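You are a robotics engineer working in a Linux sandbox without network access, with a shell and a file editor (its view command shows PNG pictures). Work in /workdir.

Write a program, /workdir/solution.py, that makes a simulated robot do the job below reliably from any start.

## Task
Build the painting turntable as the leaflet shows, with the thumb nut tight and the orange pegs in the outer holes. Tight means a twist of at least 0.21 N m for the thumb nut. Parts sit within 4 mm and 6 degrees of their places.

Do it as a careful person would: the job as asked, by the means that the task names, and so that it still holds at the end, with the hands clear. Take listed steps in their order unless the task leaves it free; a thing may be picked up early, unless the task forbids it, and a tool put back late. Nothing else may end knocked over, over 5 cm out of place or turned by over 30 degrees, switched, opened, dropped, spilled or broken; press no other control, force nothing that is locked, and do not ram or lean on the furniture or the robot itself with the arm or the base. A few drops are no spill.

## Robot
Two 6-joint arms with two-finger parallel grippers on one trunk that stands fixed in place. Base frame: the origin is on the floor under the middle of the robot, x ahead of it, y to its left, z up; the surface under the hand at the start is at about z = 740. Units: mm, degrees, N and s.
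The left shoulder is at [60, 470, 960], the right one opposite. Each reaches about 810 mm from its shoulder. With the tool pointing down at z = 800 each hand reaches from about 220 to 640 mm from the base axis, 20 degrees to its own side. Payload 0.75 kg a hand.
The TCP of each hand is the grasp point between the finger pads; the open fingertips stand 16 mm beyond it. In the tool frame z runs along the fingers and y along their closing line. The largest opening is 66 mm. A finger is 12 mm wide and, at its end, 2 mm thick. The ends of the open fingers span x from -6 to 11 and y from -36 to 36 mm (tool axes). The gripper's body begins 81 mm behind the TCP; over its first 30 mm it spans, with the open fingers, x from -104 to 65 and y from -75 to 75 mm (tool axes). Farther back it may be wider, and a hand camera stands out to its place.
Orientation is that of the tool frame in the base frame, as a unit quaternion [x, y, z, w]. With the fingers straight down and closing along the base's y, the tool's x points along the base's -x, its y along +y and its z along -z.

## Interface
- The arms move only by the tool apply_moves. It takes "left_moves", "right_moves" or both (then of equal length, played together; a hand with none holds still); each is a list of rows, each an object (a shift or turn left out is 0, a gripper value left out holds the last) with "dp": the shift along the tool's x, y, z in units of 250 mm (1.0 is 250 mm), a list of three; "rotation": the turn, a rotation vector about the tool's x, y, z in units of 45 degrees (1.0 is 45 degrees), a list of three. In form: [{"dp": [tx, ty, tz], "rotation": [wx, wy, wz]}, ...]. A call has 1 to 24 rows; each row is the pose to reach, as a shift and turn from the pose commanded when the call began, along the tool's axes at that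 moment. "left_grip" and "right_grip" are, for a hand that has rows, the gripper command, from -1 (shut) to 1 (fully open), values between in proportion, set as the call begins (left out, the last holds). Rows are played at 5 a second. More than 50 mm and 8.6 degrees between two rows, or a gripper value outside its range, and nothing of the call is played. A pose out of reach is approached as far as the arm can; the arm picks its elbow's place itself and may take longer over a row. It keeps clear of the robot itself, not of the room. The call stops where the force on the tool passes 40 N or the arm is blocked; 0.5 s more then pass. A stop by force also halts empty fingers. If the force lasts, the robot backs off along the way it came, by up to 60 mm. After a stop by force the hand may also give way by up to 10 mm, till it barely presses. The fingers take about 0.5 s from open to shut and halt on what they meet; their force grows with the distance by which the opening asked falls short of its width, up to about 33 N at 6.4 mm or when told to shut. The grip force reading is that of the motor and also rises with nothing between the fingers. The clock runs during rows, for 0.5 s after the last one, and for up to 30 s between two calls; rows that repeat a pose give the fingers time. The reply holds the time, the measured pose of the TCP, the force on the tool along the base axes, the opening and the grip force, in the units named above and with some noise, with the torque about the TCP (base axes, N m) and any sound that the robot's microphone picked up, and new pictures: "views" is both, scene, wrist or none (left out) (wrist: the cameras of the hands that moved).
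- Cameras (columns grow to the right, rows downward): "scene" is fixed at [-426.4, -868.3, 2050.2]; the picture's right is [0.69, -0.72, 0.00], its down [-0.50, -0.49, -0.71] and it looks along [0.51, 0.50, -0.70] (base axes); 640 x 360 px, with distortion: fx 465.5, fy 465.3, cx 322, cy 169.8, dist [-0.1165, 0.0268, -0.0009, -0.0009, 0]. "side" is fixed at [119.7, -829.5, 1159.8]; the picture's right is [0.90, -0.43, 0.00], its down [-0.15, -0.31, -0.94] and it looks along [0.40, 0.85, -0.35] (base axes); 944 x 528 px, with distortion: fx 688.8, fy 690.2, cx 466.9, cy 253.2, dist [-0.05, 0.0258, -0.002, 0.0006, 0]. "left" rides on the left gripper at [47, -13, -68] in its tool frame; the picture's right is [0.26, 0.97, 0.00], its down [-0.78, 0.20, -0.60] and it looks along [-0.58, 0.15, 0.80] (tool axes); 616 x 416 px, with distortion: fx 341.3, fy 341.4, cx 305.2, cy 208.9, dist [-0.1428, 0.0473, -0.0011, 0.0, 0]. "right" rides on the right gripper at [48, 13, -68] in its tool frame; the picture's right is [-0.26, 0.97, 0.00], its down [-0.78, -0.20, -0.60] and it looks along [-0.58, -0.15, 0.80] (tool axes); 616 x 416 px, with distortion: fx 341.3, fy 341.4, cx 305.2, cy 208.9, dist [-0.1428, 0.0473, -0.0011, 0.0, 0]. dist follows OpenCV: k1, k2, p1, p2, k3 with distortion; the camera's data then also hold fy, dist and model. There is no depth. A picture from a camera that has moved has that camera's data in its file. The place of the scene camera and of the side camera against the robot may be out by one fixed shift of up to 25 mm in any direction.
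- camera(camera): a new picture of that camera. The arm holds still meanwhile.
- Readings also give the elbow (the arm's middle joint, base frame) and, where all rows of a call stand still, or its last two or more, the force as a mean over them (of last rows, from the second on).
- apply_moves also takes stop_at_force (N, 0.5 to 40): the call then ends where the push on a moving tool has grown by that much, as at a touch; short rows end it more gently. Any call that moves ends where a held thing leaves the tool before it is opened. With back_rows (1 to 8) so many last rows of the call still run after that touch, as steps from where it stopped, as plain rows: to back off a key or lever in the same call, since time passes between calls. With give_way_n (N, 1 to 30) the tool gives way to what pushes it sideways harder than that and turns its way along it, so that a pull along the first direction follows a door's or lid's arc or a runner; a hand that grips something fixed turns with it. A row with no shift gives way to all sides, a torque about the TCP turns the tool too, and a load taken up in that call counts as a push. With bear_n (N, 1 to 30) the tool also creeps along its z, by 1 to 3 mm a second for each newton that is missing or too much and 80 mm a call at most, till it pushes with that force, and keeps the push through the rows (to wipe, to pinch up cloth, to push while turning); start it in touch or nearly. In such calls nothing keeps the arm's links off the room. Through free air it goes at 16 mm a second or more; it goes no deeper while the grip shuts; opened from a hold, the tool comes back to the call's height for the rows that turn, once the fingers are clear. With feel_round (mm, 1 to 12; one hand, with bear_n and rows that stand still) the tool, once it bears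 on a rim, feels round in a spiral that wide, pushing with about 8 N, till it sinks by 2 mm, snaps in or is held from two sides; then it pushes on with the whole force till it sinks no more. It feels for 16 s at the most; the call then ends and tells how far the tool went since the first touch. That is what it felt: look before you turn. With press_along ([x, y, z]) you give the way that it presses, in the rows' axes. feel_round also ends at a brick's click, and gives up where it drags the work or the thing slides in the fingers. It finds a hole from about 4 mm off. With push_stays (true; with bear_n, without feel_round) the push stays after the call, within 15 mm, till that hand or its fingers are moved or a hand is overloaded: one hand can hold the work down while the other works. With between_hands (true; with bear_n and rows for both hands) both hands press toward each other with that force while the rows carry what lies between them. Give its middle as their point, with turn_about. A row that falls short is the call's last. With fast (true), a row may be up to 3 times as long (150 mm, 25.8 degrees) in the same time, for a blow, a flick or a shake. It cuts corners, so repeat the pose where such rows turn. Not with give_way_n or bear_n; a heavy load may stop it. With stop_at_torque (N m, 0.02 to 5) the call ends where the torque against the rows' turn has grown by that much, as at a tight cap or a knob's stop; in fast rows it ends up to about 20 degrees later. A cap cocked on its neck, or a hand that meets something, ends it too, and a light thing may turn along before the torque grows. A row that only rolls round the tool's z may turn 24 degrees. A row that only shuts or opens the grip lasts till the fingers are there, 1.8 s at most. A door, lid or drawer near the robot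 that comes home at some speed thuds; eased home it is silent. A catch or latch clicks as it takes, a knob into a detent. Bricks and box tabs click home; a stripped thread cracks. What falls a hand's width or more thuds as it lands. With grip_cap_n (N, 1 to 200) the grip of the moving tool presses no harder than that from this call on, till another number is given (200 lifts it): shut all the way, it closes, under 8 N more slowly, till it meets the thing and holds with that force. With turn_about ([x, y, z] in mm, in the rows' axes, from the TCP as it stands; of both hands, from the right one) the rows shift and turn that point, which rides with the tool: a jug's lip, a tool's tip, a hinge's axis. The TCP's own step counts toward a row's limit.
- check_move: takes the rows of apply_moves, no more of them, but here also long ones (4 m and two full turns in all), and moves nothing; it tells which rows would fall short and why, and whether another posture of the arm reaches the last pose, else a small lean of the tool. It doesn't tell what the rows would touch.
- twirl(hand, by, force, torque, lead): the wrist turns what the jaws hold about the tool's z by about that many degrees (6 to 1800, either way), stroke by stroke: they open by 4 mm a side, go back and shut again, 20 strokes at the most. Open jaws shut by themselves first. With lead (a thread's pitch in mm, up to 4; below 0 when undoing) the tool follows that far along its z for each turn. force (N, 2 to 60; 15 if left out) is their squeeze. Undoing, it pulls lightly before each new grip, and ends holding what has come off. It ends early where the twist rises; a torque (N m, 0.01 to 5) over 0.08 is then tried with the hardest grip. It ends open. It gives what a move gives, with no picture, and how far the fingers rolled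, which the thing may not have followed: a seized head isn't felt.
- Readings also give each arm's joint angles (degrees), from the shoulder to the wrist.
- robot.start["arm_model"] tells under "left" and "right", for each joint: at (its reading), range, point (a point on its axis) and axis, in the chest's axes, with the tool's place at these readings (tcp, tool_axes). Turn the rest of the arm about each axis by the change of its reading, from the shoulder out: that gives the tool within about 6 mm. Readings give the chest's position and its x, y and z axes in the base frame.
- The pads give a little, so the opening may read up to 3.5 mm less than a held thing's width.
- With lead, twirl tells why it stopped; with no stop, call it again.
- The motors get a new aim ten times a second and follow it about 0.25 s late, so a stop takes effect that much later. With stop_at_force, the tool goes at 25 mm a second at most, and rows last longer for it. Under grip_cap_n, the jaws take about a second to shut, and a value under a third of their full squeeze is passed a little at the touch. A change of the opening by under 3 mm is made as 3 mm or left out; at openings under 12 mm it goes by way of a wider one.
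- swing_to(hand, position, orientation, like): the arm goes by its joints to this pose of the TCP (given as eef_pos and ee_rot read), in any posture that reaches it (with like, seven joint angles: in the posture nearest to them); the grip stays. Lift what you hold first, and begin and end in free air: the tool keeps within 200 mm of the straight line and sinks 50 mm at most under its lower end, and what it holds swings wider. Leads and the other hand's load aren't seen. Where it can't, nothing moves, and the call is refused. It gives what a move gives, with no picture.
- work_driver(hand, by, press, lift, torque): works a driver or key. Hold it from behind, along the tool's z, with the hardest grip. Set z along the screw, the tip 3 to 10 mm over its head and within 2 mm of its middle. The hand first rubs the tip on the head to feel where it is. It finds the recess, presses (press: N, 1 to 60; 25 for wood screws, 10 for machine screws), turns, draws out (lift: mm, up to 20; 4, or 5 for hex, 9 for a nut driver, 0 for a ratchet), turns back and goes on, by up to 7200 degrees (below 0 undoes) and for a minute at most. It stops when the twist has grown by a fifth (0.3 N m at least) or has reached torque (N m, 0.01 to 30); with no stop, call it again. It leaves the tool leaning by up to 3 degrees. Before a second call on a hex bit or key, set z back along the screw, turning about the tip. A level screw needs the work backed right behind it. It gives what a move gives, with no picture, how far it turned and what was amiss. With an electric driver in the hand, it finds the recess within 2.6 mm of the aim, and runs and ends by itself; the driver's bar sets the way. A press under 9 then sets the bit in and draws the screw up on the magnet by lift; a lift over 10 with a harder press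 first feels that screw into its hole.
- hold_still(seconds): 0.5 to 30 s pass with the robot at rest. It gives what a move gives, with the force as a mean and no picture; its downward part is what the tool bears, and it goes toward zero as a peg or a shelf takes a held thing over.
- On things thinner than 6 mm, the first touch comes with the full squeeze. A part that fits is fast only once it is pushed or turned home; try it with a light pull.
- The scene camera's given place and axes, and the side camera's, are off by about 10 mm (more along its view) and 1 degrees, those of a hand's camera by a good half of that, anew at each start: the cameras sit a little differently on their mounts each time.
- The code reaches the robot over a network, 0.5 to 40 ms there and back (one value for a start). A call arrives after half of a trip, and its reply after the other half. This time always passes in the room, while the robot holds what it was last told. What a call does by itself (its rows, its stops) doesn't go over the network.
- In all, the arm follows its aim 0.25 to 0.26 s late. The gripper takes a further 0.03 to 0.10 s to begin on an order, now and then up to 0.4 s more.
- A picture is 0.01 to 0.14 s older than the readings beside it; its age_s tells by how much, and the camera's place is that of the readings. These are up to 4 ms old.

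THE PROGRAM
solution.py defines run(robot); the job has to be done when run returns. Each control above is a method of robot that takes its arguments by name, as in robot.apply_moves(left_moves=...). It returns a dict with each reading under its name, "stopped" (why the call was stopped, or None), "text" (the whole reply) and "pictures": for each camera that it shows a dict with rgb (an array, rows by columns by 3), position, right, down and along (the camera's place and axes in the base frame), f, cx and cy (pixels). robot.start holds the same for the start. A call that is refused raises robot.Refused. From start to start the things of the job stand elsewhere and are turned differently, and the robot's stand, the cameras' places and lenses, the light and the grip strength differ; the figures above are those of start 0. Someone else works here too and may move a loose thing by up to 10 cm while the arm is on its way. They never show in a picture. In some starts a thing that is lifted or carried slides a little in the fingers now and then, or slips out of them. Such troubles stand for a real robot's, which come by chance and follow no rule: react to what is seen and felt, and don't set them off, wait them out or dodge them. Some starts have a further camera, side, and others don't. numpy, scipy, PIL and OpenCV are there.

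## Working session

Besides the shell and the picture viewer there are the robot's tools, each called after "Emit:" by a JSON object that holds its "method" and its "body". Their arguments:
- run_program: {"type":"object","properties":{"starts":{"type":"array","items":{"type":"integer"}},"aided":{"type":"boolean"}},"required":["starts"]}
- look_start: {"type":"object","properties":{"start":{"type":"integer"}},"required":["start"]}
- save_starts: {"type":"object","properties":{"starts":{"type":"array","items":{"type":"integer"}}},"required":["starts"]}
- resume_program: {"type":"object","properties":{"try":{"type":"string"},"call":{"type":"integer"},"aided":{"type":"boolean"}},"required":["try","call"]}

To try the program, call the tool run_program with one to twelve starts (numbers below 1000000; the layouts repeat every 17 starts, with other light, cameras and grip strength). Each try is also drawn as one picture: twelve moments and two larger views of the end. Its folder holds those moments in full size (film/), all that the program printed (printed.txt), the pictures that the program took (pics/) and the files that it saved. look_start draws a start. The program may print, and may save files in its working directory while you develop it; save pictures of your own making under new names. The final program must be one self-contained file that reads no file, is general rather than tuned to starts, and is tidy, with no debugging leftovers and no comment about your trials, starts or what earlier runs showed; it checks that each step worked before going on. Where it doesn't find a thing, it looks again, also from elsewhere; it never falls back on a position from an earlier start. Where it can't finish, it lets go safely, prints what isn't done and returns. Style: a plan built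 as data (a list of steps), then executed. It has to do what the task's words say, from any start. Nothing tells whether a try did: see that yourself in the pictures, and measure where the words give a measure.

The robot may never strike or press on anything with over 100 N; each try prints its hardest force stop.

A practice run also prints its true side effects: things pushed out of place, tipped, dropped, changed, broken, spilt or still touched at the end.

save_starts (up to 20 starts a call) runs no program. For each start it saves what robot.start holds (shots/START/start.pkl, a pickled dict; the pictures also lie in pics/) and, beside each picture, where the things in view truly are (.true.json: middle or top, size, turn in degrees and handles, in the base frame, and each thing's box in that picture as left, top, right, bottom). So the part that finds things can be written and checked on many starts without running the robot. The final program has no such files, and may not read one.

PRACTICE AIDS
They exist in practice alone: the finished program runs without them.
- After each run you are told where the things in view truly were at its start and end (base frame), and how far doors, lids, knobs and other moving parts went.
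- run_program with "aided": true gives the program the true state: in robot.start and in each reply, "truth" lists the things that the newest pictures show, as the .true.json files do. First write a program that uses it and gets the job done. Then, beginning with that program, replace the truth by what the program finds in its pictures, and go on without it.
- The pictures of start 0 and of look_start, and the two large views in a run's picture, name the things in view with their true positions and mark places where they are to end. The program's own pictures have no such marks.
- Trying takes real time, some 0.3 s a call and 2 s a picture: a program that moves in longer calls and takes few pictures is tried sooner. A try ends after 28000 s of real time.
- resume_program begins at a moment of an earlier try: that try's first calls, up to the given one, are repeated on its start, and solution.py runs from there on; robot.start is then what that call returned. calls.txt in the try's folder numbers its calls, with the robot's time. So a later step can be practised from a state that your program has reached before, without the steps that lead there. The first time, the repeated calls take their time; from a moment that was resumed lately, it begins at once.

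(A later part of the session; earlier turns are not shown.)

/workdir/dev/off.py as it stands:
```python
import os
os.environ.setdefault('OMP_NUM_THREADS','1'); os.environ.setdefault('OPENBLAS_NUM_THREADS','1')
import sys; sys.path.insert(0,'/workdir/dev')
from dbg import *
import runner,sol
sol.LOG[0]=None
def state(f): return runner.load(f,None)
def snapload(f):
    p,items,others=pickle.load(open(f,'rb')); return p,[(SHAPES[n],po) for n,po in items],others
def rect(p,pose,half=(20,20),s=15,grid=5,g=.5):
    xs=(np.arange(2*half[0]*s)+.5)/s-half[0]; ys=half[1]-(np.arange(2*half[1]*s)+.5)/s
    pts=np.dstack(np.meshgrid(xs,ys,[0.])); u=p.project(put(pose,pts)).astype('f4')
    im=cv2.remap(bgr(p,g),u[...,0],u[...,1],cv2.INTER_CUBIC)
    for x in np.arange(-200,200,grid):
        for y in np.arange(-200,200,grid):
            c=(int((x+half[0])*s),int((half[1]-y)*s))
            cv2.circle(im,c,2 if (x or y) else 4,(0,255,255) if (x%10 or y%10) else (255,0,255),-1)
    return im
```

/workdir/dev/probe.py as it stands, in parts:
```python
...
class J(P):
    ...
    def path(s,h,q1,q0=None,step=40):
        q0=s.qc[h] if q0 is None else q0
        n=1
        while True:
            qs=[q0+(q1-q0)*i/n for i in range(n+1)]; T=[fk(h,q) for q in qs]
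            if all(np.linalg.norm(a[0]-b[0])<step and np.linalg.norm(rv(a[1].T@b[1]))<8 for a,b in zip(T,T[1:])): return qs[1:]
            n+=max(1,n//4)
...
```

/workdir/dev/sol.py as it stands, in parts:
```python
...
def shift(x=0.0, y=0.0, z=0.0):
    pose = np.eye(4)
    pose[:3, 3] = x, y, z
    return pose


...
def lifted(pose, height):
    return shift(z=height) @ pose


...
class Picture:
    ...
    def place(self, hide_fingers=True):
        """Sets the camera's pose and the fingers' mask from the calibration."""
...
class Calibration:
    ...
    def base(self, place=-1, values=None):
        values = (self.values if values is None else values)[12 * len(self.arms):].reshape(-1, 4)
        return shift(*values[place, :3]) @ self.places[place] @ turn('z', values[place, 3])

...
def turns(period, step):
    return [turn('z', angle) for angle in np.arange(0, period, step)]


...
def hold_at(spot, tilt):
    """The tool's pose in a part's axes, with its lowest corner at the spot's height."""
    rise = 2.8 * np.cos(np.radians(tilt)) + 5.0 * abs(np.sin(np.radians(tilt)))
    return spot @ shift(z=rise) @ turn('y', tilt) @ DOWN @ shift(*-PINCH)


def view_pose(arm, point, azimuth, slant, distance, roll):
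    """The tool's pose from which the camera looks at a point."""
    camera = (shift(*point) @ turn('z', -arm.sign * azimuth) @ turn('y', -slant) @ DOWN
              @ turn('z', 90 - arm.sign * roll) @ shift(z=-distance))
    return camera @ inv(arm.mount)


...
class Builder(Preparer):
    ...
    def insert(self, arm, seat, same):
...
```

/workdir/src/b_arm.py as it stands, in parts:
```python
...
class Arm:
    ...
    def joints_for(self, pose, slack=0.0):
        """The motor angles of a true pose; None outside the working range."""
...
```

View /workdir/tmp/m.jpg

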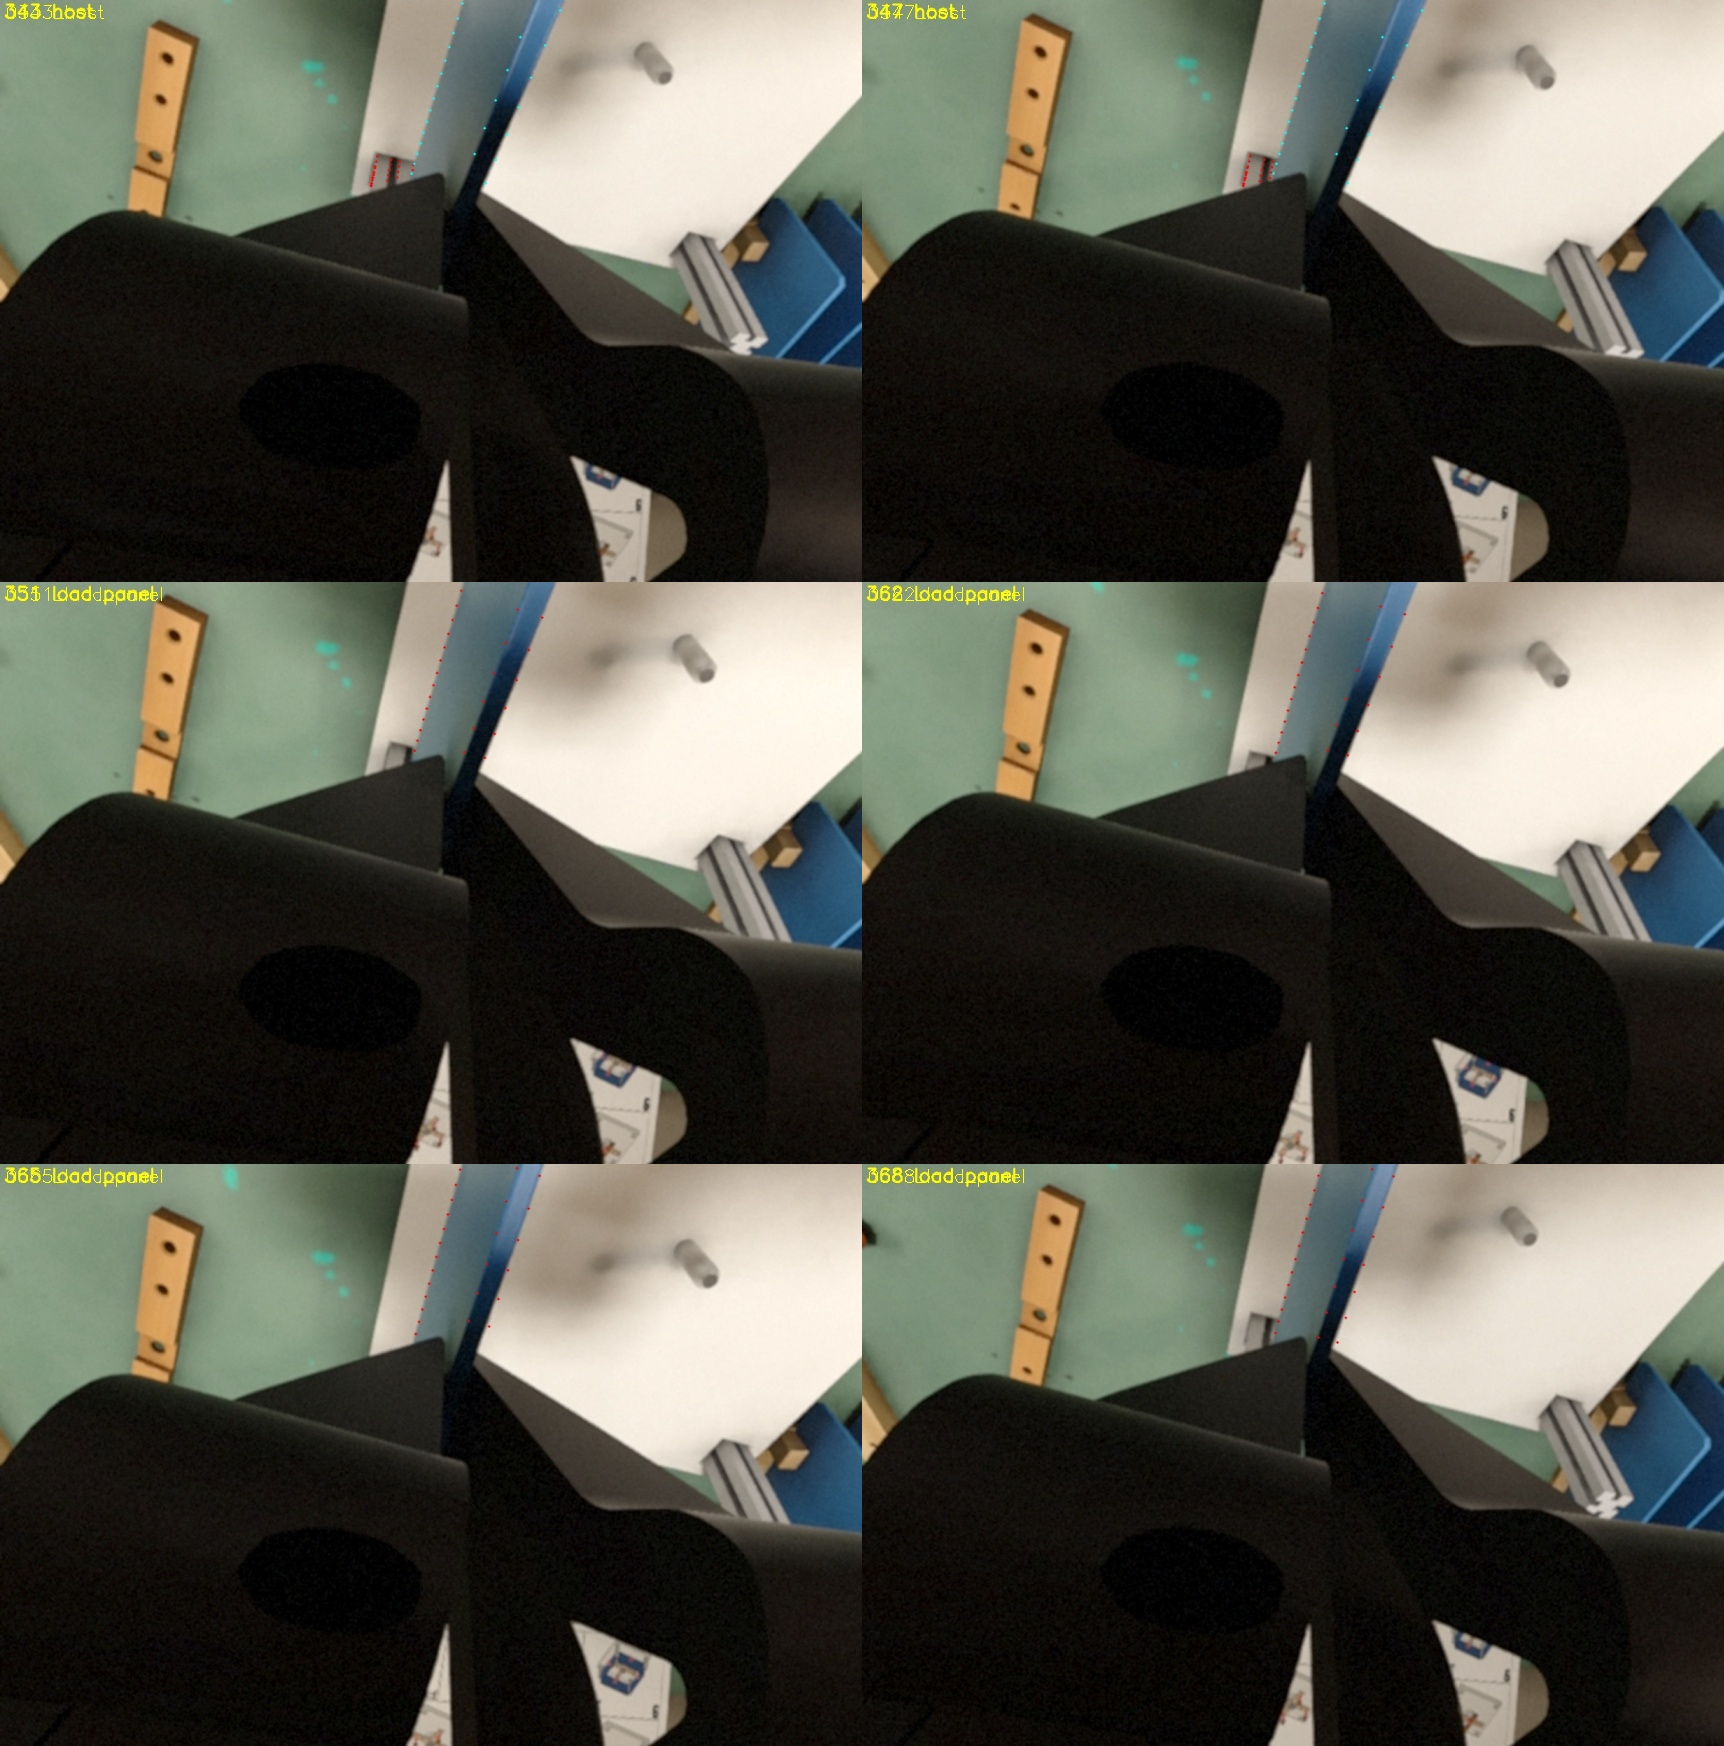

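```bash
cd /workdir; cat > tmp/p3.py <<'E'
import sys; sys.path.insert(0,'/workdir/dev')
from off import *
b=state('/workdir/runs/032_start5/state_22_323.pkl'); arm=b.arms['left']; r=b.arms['right']
for st in PLAN[21:25]:
    seat=st[2]; place=b.bench.base.pose@seat.pose; print(st[0],at(place))
    for x in (0,-50,50):
      for tilt in (0,-12,-24,-36,24,36):
        for same in turns(360,180):
            tool=place@same@hold_at(shift(x,0,58),tilt)
            j=[arm.joints_for(lifted(tool,h)) for h in (0,80,102)]
            if all(q is not None for q in j) and x==0: print('  ',x,tilt,j[1].round(0),(j[1]-arm.joints_for(lifted(tool,90))).round(2))
    for az in (30,45,60,90,120,135):
      for roll in (0,150,-90,60):
        pose=view_pose(r,at(place)+UP*110,az,55,280,roll); j=r.joints_for(pose)
        if j is not None: print('   watch',az,roll,at(pose).round(),j.round())
E
python3 tmp/p3.py | head -150
```

```text
fit panel 1 [323.84 -54.05 768.2 ]
   0 -12 [-67.  49.  40.  12.  85. -62.] [ 0.   -0.19  2.27  0.02 -2.04 -0.38]
   0 -24 [-71.  43.  53.  24.  74. -70.] [ 0.    0.25  1.45  0.16 -1.58 -0.68]
   0 -36 [-75.  41.  62.  38.  68. -81.] [ 0.    0.49  1.06  0.35 -1.25 -0.98]
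   0 24 [-72.  43.  54.  25.  74. 109.] [ 0.    0.28  1.4   0.17 -1.55 -0.67]
   0 36 [-76.  40.  63.  38.  67.  98.] [ 0.    0.51  1.02  0.35 -1.24 -0.98]
   watch 30 0 [ 182. -134.  982.] [ 78.  -6. 114. -17.  60.  44.]
   watch 30 150 [ 190. -128.  995.] [  92.   -3.  152. -132.   67.  -57.]
   watch 30 -90 [ 190. -141.  988.] [ 97.  11. 111. -59.  89.   5.]
   watch 30 60 [ 182. -127.  987.] [ 67. -19. 136.  19.  19.  54.]
   watch 45 0 [ 208. -168.  982.] [ 69. -12. 121. -10.  55.  17.]
   watch 45 -90 [ 217. -172.  988.] [ 95.  -1. 128. -68.  74.   2.]
   watch 45 60 [ 205. -161.  987.] [ 49. -19. 136.  49.  39.   4.]
   watch 60 0 [ 241. -194.  982.] [ 57. -14. 122.   0.  53. -15.]
   watch 60 150 [ 245. -186.  995.] [ 33.  -7. 158. 129.  67. -12.]
   watch 60 -90 [ 251. -196.  988.] [ 85. -14. 142. -82.  55.  -3.]
   watch 60 60 [ 237. -188.  987.] [ 34. -12. 129.  51.  59. -18.]
   watch 90 0 [ 322. -217.  982.] [ 36.  -4. 111.  16.  62. -71.]
   watch 90 150 [ 321. -208.  995.] [ 13.  15. 124.  84.  91.   6.]
   watch 90 60 [ 316. -214.  987.] [ 25.  11. 101.  40.  89. -41.]
   watch 120 0 [ 404. -196.  982.] [  31.   17.   85.   18.   79. -103.]
   watch 120 150 [ 398. -188.  995.] [ 17.  42.  77.  71. 115.  23.]
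   watch 120 -90 [ 410. -188.  988.] [ 20.   6. 119.  80.  50. 123.]
   watch 120 60 [ 397. -196.  987.] [ 28.  39.  57.  30. 118. -52.]
   watch 135 0 [ 438. -170.  982.] [  32.   29.   66.   17.   90. -114.]
   watch 135 -90 [ 442. -161.  988.] [ 19.  19. 100.  70.  64. 127.]
fit panel 2 [431.23  37.97 768.2 ]
   0 0 [ -50.   50.   38.    2.   92. -134.] [ 0.   -0.31  2.5  -0.   -2.19  0.  ]
   0 -12 [-47.  41.  55.  -7.  76.  50.] [ 0.    0.22  1.52 -0.06 -1.72  0.28]
   0 -24 [-43.  35.  68. -19.  63.  59.] [ 0.    0.46  1.14 -0.27 -1.5   0.63]
   0 -36 [-40.  32.  78. -35.  53.  73.] [ 0.    0.65  0.89 -0.64 -1.24  1.11]
   0 24 [ -43.   35.   69.  -19.   62. -120.] [ 0.    0.49  1.11 -0.28 -1.49  0.64]
   0 36 [ -39.   31.   79.  -35.   53. -106.] [ 0.    0.67  0.86 -0.65 -1.23  1.13]
   watch 30 0 [290. -42. 982.] [ 67.  16.  85. -14.  63.  30.]
   watch 30 -90 [298. -49. 988.] [ 83.  27.  87. -65.  82.  -9.]
   watch 30 60 [289. -35. 987.] [ 57.   5. 110.  33.  25.  36.]
   watch 45 0 [315. -76. 982.] [60. 11. 92. -7. 58.  6.]
   watch 45 -90 [325. -80. 988.] [ 78.  15. 106. -74.  63.  -9.]
   watch 45 60 [313. -69. 987.] [ 46.   6. 108.  48.  42.   4.]
   watch 60 0 [ 349. -102.  982.] [ 51.  11.  93.   2.  58. -21.]
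   watch 60 150 [352. -94. 995.] [ 37.  13. 129. 130.  60.  -6.]
   watch 60 -90 [ 359. -104.  988.] [ 68.   7. 118. -87.  42. -10.]
   watch 60 60 [345. -96. 987.] [ 37.  13.  99.  48.  61. -12.]
   watch 90 0 [ 430. -125.  982.] [ 38.  22.  76.  14.  71. -66.]
   watch 90 150 [ 429. -116.  995.] [22. 34. 92. 89. 85. 20.]
   watch 90 60 [ 423. -122.  987.] [ 29.  38.  58.  42.  98. -26.]
   watch 120 -90 [518. -96. 988.] [ 26.  28.  85.  72.  47. 140.]
   watch 135 -90 [549. -69. 988.] [ 25.  44.  56.  63.  66. 148.]
fit panel 3 [231.82  53.34 768.2 ]
   0 0 [-68.  22.  87.   2.  71.  27.] [ 0.    0.58  1.08  0.   -1.66 -0.  ]
   0 0 [ -68.   21.   88.    2.   70. -153.] [ 0.    0.59  1.07  0.   -1.67  0.  ]
   0 -12 [-65.  15.  98.  -5.  56.  33.] [ 0.    0.69  1.02 -0.13 -1.71  0.24]
   0 -12 [ -70.   29.   76.    7.   86. -156.] [ 0.    0.49  1.14  0.01 -1.63 -0.14]
   0 -24 [-62.  10. 108. -17.  43.  44.] [ 0.    0.84  0.95 -0.58 -1.7   0.81]
   0 -24 [ -72.   38.   63.   11.  101. -157.] [ 0.    0.4   1.23 -0.06 -1.6  -0.27]
   0 -36 [-59.   7. 117. -38.  32.  66.] [ 0.    1.04  0.84 -1.81 -1.46  2.17]
   0 24 [-72.  39.  61.  11. 102.  23.] [ 0.    0.39  1.24 -0.06 -1.61 -0.27]
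   0 24 [ -62.   10.  109.  -17.   42. -135.] [ 0.    0.86  0.94 -0.6  -1.71  0.83]
   0 36 [ -58.    7.  118.  -39.   31. -112.] [ 0.    1.07  0.83 -1.88 -1.45  2.24]
   watch 30 0 [ 90. -27. 982.] [ 94.  12.  91. -19.  69.  59.]
   watch 30 150 [ 98. -21. 995.] [ 109.   14.  127. -114.   70.  -70.]
   watch 30 -90 [ 98. -33. 988.] [107.  33.  77. -55. 103.  -1.]
   watch 30 60 [ 90. -20. 987.] [ 91.  -3. 119. -30.  21. 118.]
   watch 45 0 [116. -61. 982.] [ 89.   4. 103. -16.  60.  39.]
   watch 45 150 [121. -53. 995.] [  98.    4.  143. -140.   61.  -55.]
   watch 45 -90 [125. -65. 988.] [106.  18. 101. -61.  87.  -1.]
   watch 45 60 [113. -54. 987.] [ 79.  -8. 126.  26.  20.  46.]
   watch 60 0 [149. -87. 982.] [ 81.  -2. 109.  -9.  55.  14.]
   watch 60 -90 [159. -88. 988.] [103.   6. 119. -71.  70.  -2.]
   watch 60 60 [145. -81. 987.] [ 64.  -8. 125.  50.  38.   3.]
   watch 90 0 [ 230. -109.  982.] [ 61.  -0. 107.  10.  57. -44.]
   watch 90 150 [ 229. -100.  995.] [ 39.  11. 133. 104.  76.   1.]
   watch 90 -90 [ 240. -106.  988.] [  76.  -10.  138. -109.   25.    0.]
   watch 90 60 [ 224. -106.  987.] [ 46.   9. 105.  46.  74. -27.]
   watch 120 0 [312. -88. 982.] [ 50.  16.  85.  17.  73. -85.]
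   watch 120 150 [306. -81. 995.] [ 33.  35.  89.  78. 100.  20.]
   watch 120 -90 [318. -80. 988.] [ 45.   2. 124.  96.  30. 122.]
   watch 120 60 [305. -89. 987.] [ 43.  35.  63.  36. 107. -40.]
   watch 135 0 [346. -63. 982.] [ 48.  28.  67.  17.  84. -99.]
   watch 135 150 [338. -57. 995.] [ 36.  52.  57.  77. 115.  34.]
   watch 135 -90 [350. -53. 988.] [ 39.  14. 108.  79.  47. 129.]
fit panel 4 [339.2  145.36 768.2 ]
   0 0 [-50.  17.  94.   2.  68. 135.] [ 0.    0.65  1.05  0.   -1.7   0.  ]
   0 0 [-50.  18.  93.   2.  69. -44.] [ 0.    0.64  1.05  0.   -1.69  0.  ]
   0 -12 [-46.  23.  85.  -6.  80. 141.] [ 0.    0.58  1.07 -0.03 -1.63  0.23]
   0 -12 [-54.  13. 101.  12.  58. -54.] [ 0.    0.73  1.02  0.19 -1.72 -0.37]
   0 -24 [-43.  30.  76. -13.  92. 144.] [ 0.    0.55  1.05  0.03 -1.55  0.4 ]
   0 -24 [-59.   9. 109.  27.  49. -68.] [ 0.    0.85  0.95  0.61 -1.64 -0.98]
   0 -36 [-40.  38.  67. -19. 104. 145.] [ 0.    0.54  1.    0.16 -1.44  0.57]
   0 -36 [-64.   8. 116.  46.  45. -88.] [ 0.    1.03  0.83  1.22 -1.34 -1.77]
   0 24 [-59.   9. 110.  27.  49. 111.] [ 0.    0.87  0.94  0.63 -1.64 -1.  ]
   0 24 [-42.  31.  75. -13.  93. -36.] [ 0.    0.54  1.05  0.03 -1.54  0.4 ]
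   0 36 [-65.   8. 116.  47.  45.  91.] [ 0.    1.05  0.82  1.24 -1.33 -1.8 ]
   0 36 [-40.  39.  66. -19. 105. -35.] [ 0.    0.54  0.99  0.16 -1.43  0.56]
   watch 30 0 [198.  65. 982.] [ 81.  33.  59. -16.  76.  43.]
   watch 30 150 [205.  71. 995.] [  89.   24.  109. -128.   55.  -70.]
   watch 30 -90 [206.  59. 988.] [ 93.  50.  45. -62. 100. -21.]
   watch 30 60 [197.  72. 987.] [76. 16. 95. -0. 24. 79.]
   watch 45 0 [223.  31. 982.] [ 76.  24.  74. -12.  66.  23.]
   watch 45 -90 [233.  27. 988.] [ 91.  32.  79. -66.  78. -15.]
   watch 45 60 [221.  38. 987.] [67. 13. 99. 35. 31. 30.]
   watch 60 0 [256.   5. 982.] [69. 20. 80. -4. 62. -0.]
   watch 60 -90 [267.   4. 988.] [ 85.  20.  98. -75.  58. -14.]
   watch 60 60 [253.  11. 987.] [57. 15. 95. 46. 47.  4.]
   watch 90 0 [338. -17. 982.] [ 55.  25.  72.  10.  68. -48.]
   watch 90 150 [337.  -8. 995.] [ 40.  30.  99. 101.  72.  15.]
   watch 90 60 [331. -14. 987.] [ 44.  35.  63.  44.  86. -17.]
   watch 120 -90 [426.  12. 988.] [ 44.  25.  90.  77.  31. 144.]
   watch 135 -90 [457.  39. 988.] [ 40.  39.  65.  65.  51. 150.]
```

```bash
cd /workdir && wc -l src/*.py && cat src/a_geometry.py src/b_arm.py
```

```text
  100 src/a_geometry.py
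  196 src/b_arm.py
  295 src/c_shapes.py
  249 src/d_picture.py
  124 src/e_calibration.py
  221 src/f_finding.py
  291 src/g_handling.py
  164 src/h_building.py
  306 src/i_fitting.py
 1946 total
"""Builds the painting turntable with two arms and their hand cameras.

The hands first calibrate themselves on the white base. The base is then drawn
into the reach of both arms, each part is found, taken, measured in the hand and
set in its place in the leaflet's order, and the finished turntable is slid back.
Lengths are in mm, angles in degrees and poses are 4 x 4 matrices.
"""
import itertools
from dataclasses import dataclass
from functools import lru_cache

import cv2
import numpy as np
from scipy.spatial import ConvexHull
from scipy.spatial.transform import Rotation

TABLE = 740.0
UP = np.array([0.0, 0.0, 1.0])
norm = np.linalg.norm
inv = np.linalg.inv


class Trouble(Exception):
    """A step has not worked."""


# ---------------------------------------------------------------- geometry

def shift(x=0.0, y=0.0, z=0.0):
    pose = np.eye(4)
    pose[:3, 3] = x, y, z
    return pose


def turn(axis, degrees):
    """A turn about the x, y or z axis."""
    i, j = {'x': (1, 2), 'y': (2, 0), 'z': (0, 1)}[axis]
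    c, s = np.cos(np.radians(degrees)), np.sin(np.radians(degrees))
    pose = np.eye(4)
    pose[i, i], pose[i, j], pose[j, i], pose[j, j] = c, -s, s, c
    return pose


def motion(step):
    """The pose of a shift and a rotation vector, six numbers."""
    pose = shift(*step[:3])
    pose[:3, :3] = cv2.Rodrigues(np.radians(np.asarray(step[3:6], float)))[0]
    return pose


def step_of(pose):
    """The inverse of motion."""
    return np.r_[pose[:3, 3], Rotation.from_matrix(pose[:3, :3]).as_rotvec(degrees=True)]


def put(pose, points):
    return np.asarray(points, float) @ pose[:3, :3].T + pose[:3, 3]


def at(pose):
    return pose[:3, 3]


def unit(vectors):
    vectors = np.asarray(vectors, float)
    return vectors / np.maximum(norm(vectors, axis=-1, keepdims=True), 1e-9)


def bearing_of(vector):
    return np.degrees(np.arctan2(vector[1], vector[0]))


def yaw_of(pose):
    return bearing_of(pose[:3, 0])


def lean_of(pose):
    return np.degrees(np.arccos(np.clip(pose[2, 2], -1, 1)))


def wrap(degrees, period=360.0):
    return (degrees + period / 2) % period - period / 2


def lifted(pose, height):
    return shift(z=height) @ pose


def between(start, end, share):
    """The pose that lies this share of the straight way from start to end."""
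    return start @ motion(step_of(inv(start) @ end) * share)


def spread(half, step):
    """Values from -half to half, through 0, about a step apart."""
    count = int(np.ceil(half / step - 1e-9))
    return np.linspace(-half, half, 2 * count + 1)


DOWN = turn('y', 180)


# ---------------------------------------------------------------- the arms

UPPER_ARM = np.array([59.55, 0.0, 300.0])
FOREARM, HAND = 300.0, 199.75
JOINT_LOW = np.array([-170.0, -95.0, 29.0, -150.0, 16.0, -169.0])
JOINT_HIGH = np.array([170.0, 66.5, 168.0, 150.0, 120.0, 169.0])
STIFFNESS = np.array([0.75, 4.6, 4.0, 0.25, 1.5, 0.15])    # N m per degree
FRICTION = np.array([0.12, 0.7, 0.25, 0.05, 0.1, 0.1])    # degrees that a joint trails
SAG = np.array([0.0, 0.2, 0.0, 0.0, 0.0, 0.0])
RUN_UP = np.array([0.5, 1.6, 1.0, 0.8, 0.8, 0.8])
TIP = np.array([2.4, 0.0, 16.0])
WIDEST = 66.0


class Arm:
    """One arm: its kinematics, its calibration and its moves.

    Joint angles are kept as the motors read them; poses are true ones, that is
    with the calibrated offsets of the joints applied.
    """

    def __init__(self, robot, side):
        self.robot, self.side = robot, side
        start = robot.start
        self.shoulder = np.add(start['chest position'], start['arm_model'][side]['point'][1])
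        self.sign = 1 if side == 'left' else -1
        self.offsets = np.zeros(6)
        self.bias = -SAG
        self.white = np.full(3, 190.0)
        self.read(start)
        self.start_afresh()
        self.load = self.clamp = None
        self.mount = inv(self.chain(self.joints)[-1]) @ camera_pose(start['pictures'][side])

    def start_afresh(self):
        self.command, self.goal = self.joints.copy(), self.joints.copy()
        self.heading = np.zeros(6)

    def chain(self, joints):
        """The frames of the shoulder, the elbow, the wrist and the tool."""
        shoulder = shift(*self.shoulder) @ turn('z', joints[0]) @ turn('y', joints[1])
        elbow = shoulder @ shift(*UPPER_ARM) @ turn('y', joints[2])
        wrist = elbow @ shift(z=FOREARM) @ turn('z', joints[3]) @ turn('y', joints[4])
        return shoulder, elbow, wrist, wrist @ shift(z=HAND) @ turn('z', joints[5])

    def solve(self, pose):
        """The joint angles of a tool pose, elbow up; None where it is too far."""
        wrist = at(pose) - pose[:3, 2] * HAND - self.shoulder
        upper, crook = norm(UPPER_ARM), np.arctan2(UPPER_ARM[0], UPPER_ARM[2])
        cosine = (wrist @ wrist - upper ** 2 - FOREARM ** 2) / (2 * upper * FOREARM)
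        if cosine > 1:
            return None
        bend = np.arccos(cosine)
        rise = np.arctan2(norm(wrist[:2]), wrist[2])
        rise -= np.arctan2(FOREARM * np.sin(bend), upper + FOREARM * np.cos(bend))
        waist = bearing_of(wrist)
        rest = (turn('z', waist) @ turn('y', np.degrees(rise + bend))).T @ pose
        return np.array([waist, np.degrees(rise - crook), np.degrees(bend + crook),
                         bearing_of(rest[:2, 2]), lean_of(rest),
                         bearing_of([-rest[2, 0], rest[2, 1]])])

    def pose_at(self, joints):
        return self.chain(joints + self.offsets)[-1]

    def joints_for(self, pose, slack=0.0):
        """The motor angles of a true pose; None outside the working range."""
        joints = self.solve(pose)
        if joints is None:
            return None
        joints = joints - self.offsets
        inside = np.all(joints >= JOINT_LOW - slack) and np.all(joints <= JOINT_HIGH + slack)
        return joints if inside else None

    @property
    def pose(self):
        return self.pose_at(self.joints)

    def read(self, reply):
        pose = shift(*reply[self.side + '_eef_pos'])
        pose[:3, :3] = Rotation.from_quat(reply[self.side + '_ee_rot']).as_matrix()
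        self.joints = self.solve(pose)
        self.width = reply[self.side + '_gripper_width']
        self.force = np.array(reply.get(self.side + '_mean force', reply[self.side + '_force']))
        self.reply = reply

    def play(self, commands, **options):
        """Sends joint commands as rows of tool poses."""
        for first in range(0, len(commands), 24):
            part = commands[first:first + 24]
            back = inv(self.chain(self.command)[-1])
            steps = [step_of(back @ self.chain(joints)[-1]) for joints in part]
            rows = [{'dp': list(s[:3] / 250), 'rotation': list(s[3:] / 45)} for s in steps]
            self.read(self.robot.apply_moves(**{self.side + '_moves': rows}, **options))
            self.command = part[-1]
            if self.reply['stopped'] or any('out of reach' in key for key in self.reply):
                self.start_afresh()
                raise Trouble('the %s arm was stopped' % self.side)

    def rows_to(self, start, end, pace):
        """Joint commands from start to end, no more than pace mm apart."""
        for count in itertools.count(1):
            rows = np.linspace(start, end, count + 1)
            poses = [self.chain(joints)[-1] for joints in rows]
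            steps = np.array([step_of(inv(a) @ b) for a, b in zip(poses, poses[1:])])
            if (norm(steps[:, :3], axis=1).max() <= pace
                    and norm(steps[:, 3:], axis=1).max() <= min(8.0, pace / 4)):
                return list(rows[1:])

    def aim(self, goal, noticed):
        """The command for a goal: it leads each joint by what that joint trails."""
        self.heading = np.where(np.abs(goal - self.goal) > noticed, np.sign(goal - self.goal), self.heading)
        self.goal = goal
        return goal + self.bias + self.heading * FRICTION

    def follow(self, waypoints, paces):
        rows = [self.command]
        for joints, pace in zip(waypoints, paces):
            rows += self.rows_to(rows[-1], self.aim(joints, 0.25), pace)
            rows.append(rows[-1])
        self.play(rows[1:])

    def needed(self, pose):
        joints = self.joints_for(pose, slack=1.5)
        if joints is None:
            raise Trouble('a place is out of the reach of the %s arm' % self.side)
        return joints

    def yielding(self, force):
        """How far the commands must lead the soft joints to push with this force."""
        levers = [(at(self.pose_at(self.joints + 0.1 * nudge)) - at(self.pose)) / np.radians(0.1)
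                  for nudge in np.eye(6)]
        return np.array(levers) @ force / 1000 / STIFFNESS

    def steer(self, pose, learn=0.0, force=(0, 0, 0), pace=6.0):
        """A short straight move, with a push on top; a share of its miss is made up from then on."""
        command = self.aim(self.needed(pose), 0.05) + self.yielding(force)
        self.play(self.rows_to(self.command, command, pace), give_way_n=30)
        self.bias = self.bias + learn * (self.goal - self.joints)
        trace(self, pose, learn, force)  # dbg

    def peck(self, pose, clear=0.0, learn=0.0):
        """Comes straight down on a pose, after a run-up that is done clear mm above it.

        The joints stick and slip on small corrections, but trail alike after like moves.
        """
        heights = np.linspace(clear + 10, 0, int(np.ceil(clear / 5)) + 3)
        path = [self.needed(lifted(pose, height)) for height in heights]
        self.goal, self.heading = path[-1], np.where(path[-1] - path[-2] < -0.015, -1.0, 1.0)
        back = 0.4 * (path[0] - path[1]) - self.heading * RUN_UP
        rows = [joints + self.bias + self.heading * FRICTION
                for joints in [path[0] + back] * 2 + [path[0] + back / 2] + path]
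        self.play(self.rows_to(self.command, rows[0], 12.0) + rows[1:], give_way_n=30)
        self.bias = self.bias + learn * (self.goal - self.joints)
        trace(self, pose, learn, 0)  # dbg

    def sink(self, pose, heights, sways=0.0):
        """Goes straight on through these heights above a pose, with the wrist rolled by the sways."""
        path = np.array([self.needed(lifted(pose, height)) for height in heights])
        rows = self.command + path - path[0] + np.outer(sways, np.eye(6)[5])
        self.play(list(rows[1:]), give_way_n=30)
        self.goal = path[-1]
        trace(self, lifted(pose, heights[-1]), 0, 0)  # dbg

    def tug(self, pose):
        """Adds the way to a pose to the command, so that the pull grows until something gives."""
        self.play(self.rows_to(self.command, self.command + self.needed(pose) - self.joints, 6.0), give_way_n=30)

    def roll(self, angle):
        """Turns the wrist alone; returns the twist that it then meets, in N m."""
        self.play(self.rows_to(self.command, self.command + angle * np.eye(6)[5], 32.0), give_way_n=30)
        self.goal[5] = self.joints[5]
        return (self.reply[self.side + '_ft_torque'][2] + STIFFNESS[5] * (self.command - self.joints)[5]) / 2

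    def relax(self):
        """Stops pushing."""
        self.goal, self.heading = self.joints.copy(), np.zeros(6)
        self.steer(self.pose, pace=8.0)

    def miss(self, pose, point=TIP):
        return put(self.pose, point) - put(pose, point)

    def settle(self, pose, within=0.6, point=TIP):
        """Pecks until a point that rides with the tool comes down near enough its place."""
        for learn in (0.9, 0.6, 0.5, 0.4, 0.4):
            self.peck(pose, learn=learn)
            if learn < 0.9 and norm(self.miss(pose, point) * (1, 1, 0.25), axis=-1).max() < within:
                break

    def grip(self, width):
        self.play([self.command] * 3, **{self.side + '_grip': float(np.clip(2 * width / WIDEST - 1, -1, 1))})

    def look(self):
        self.play([self.command], views='wrist')
        return Picture(self)
```

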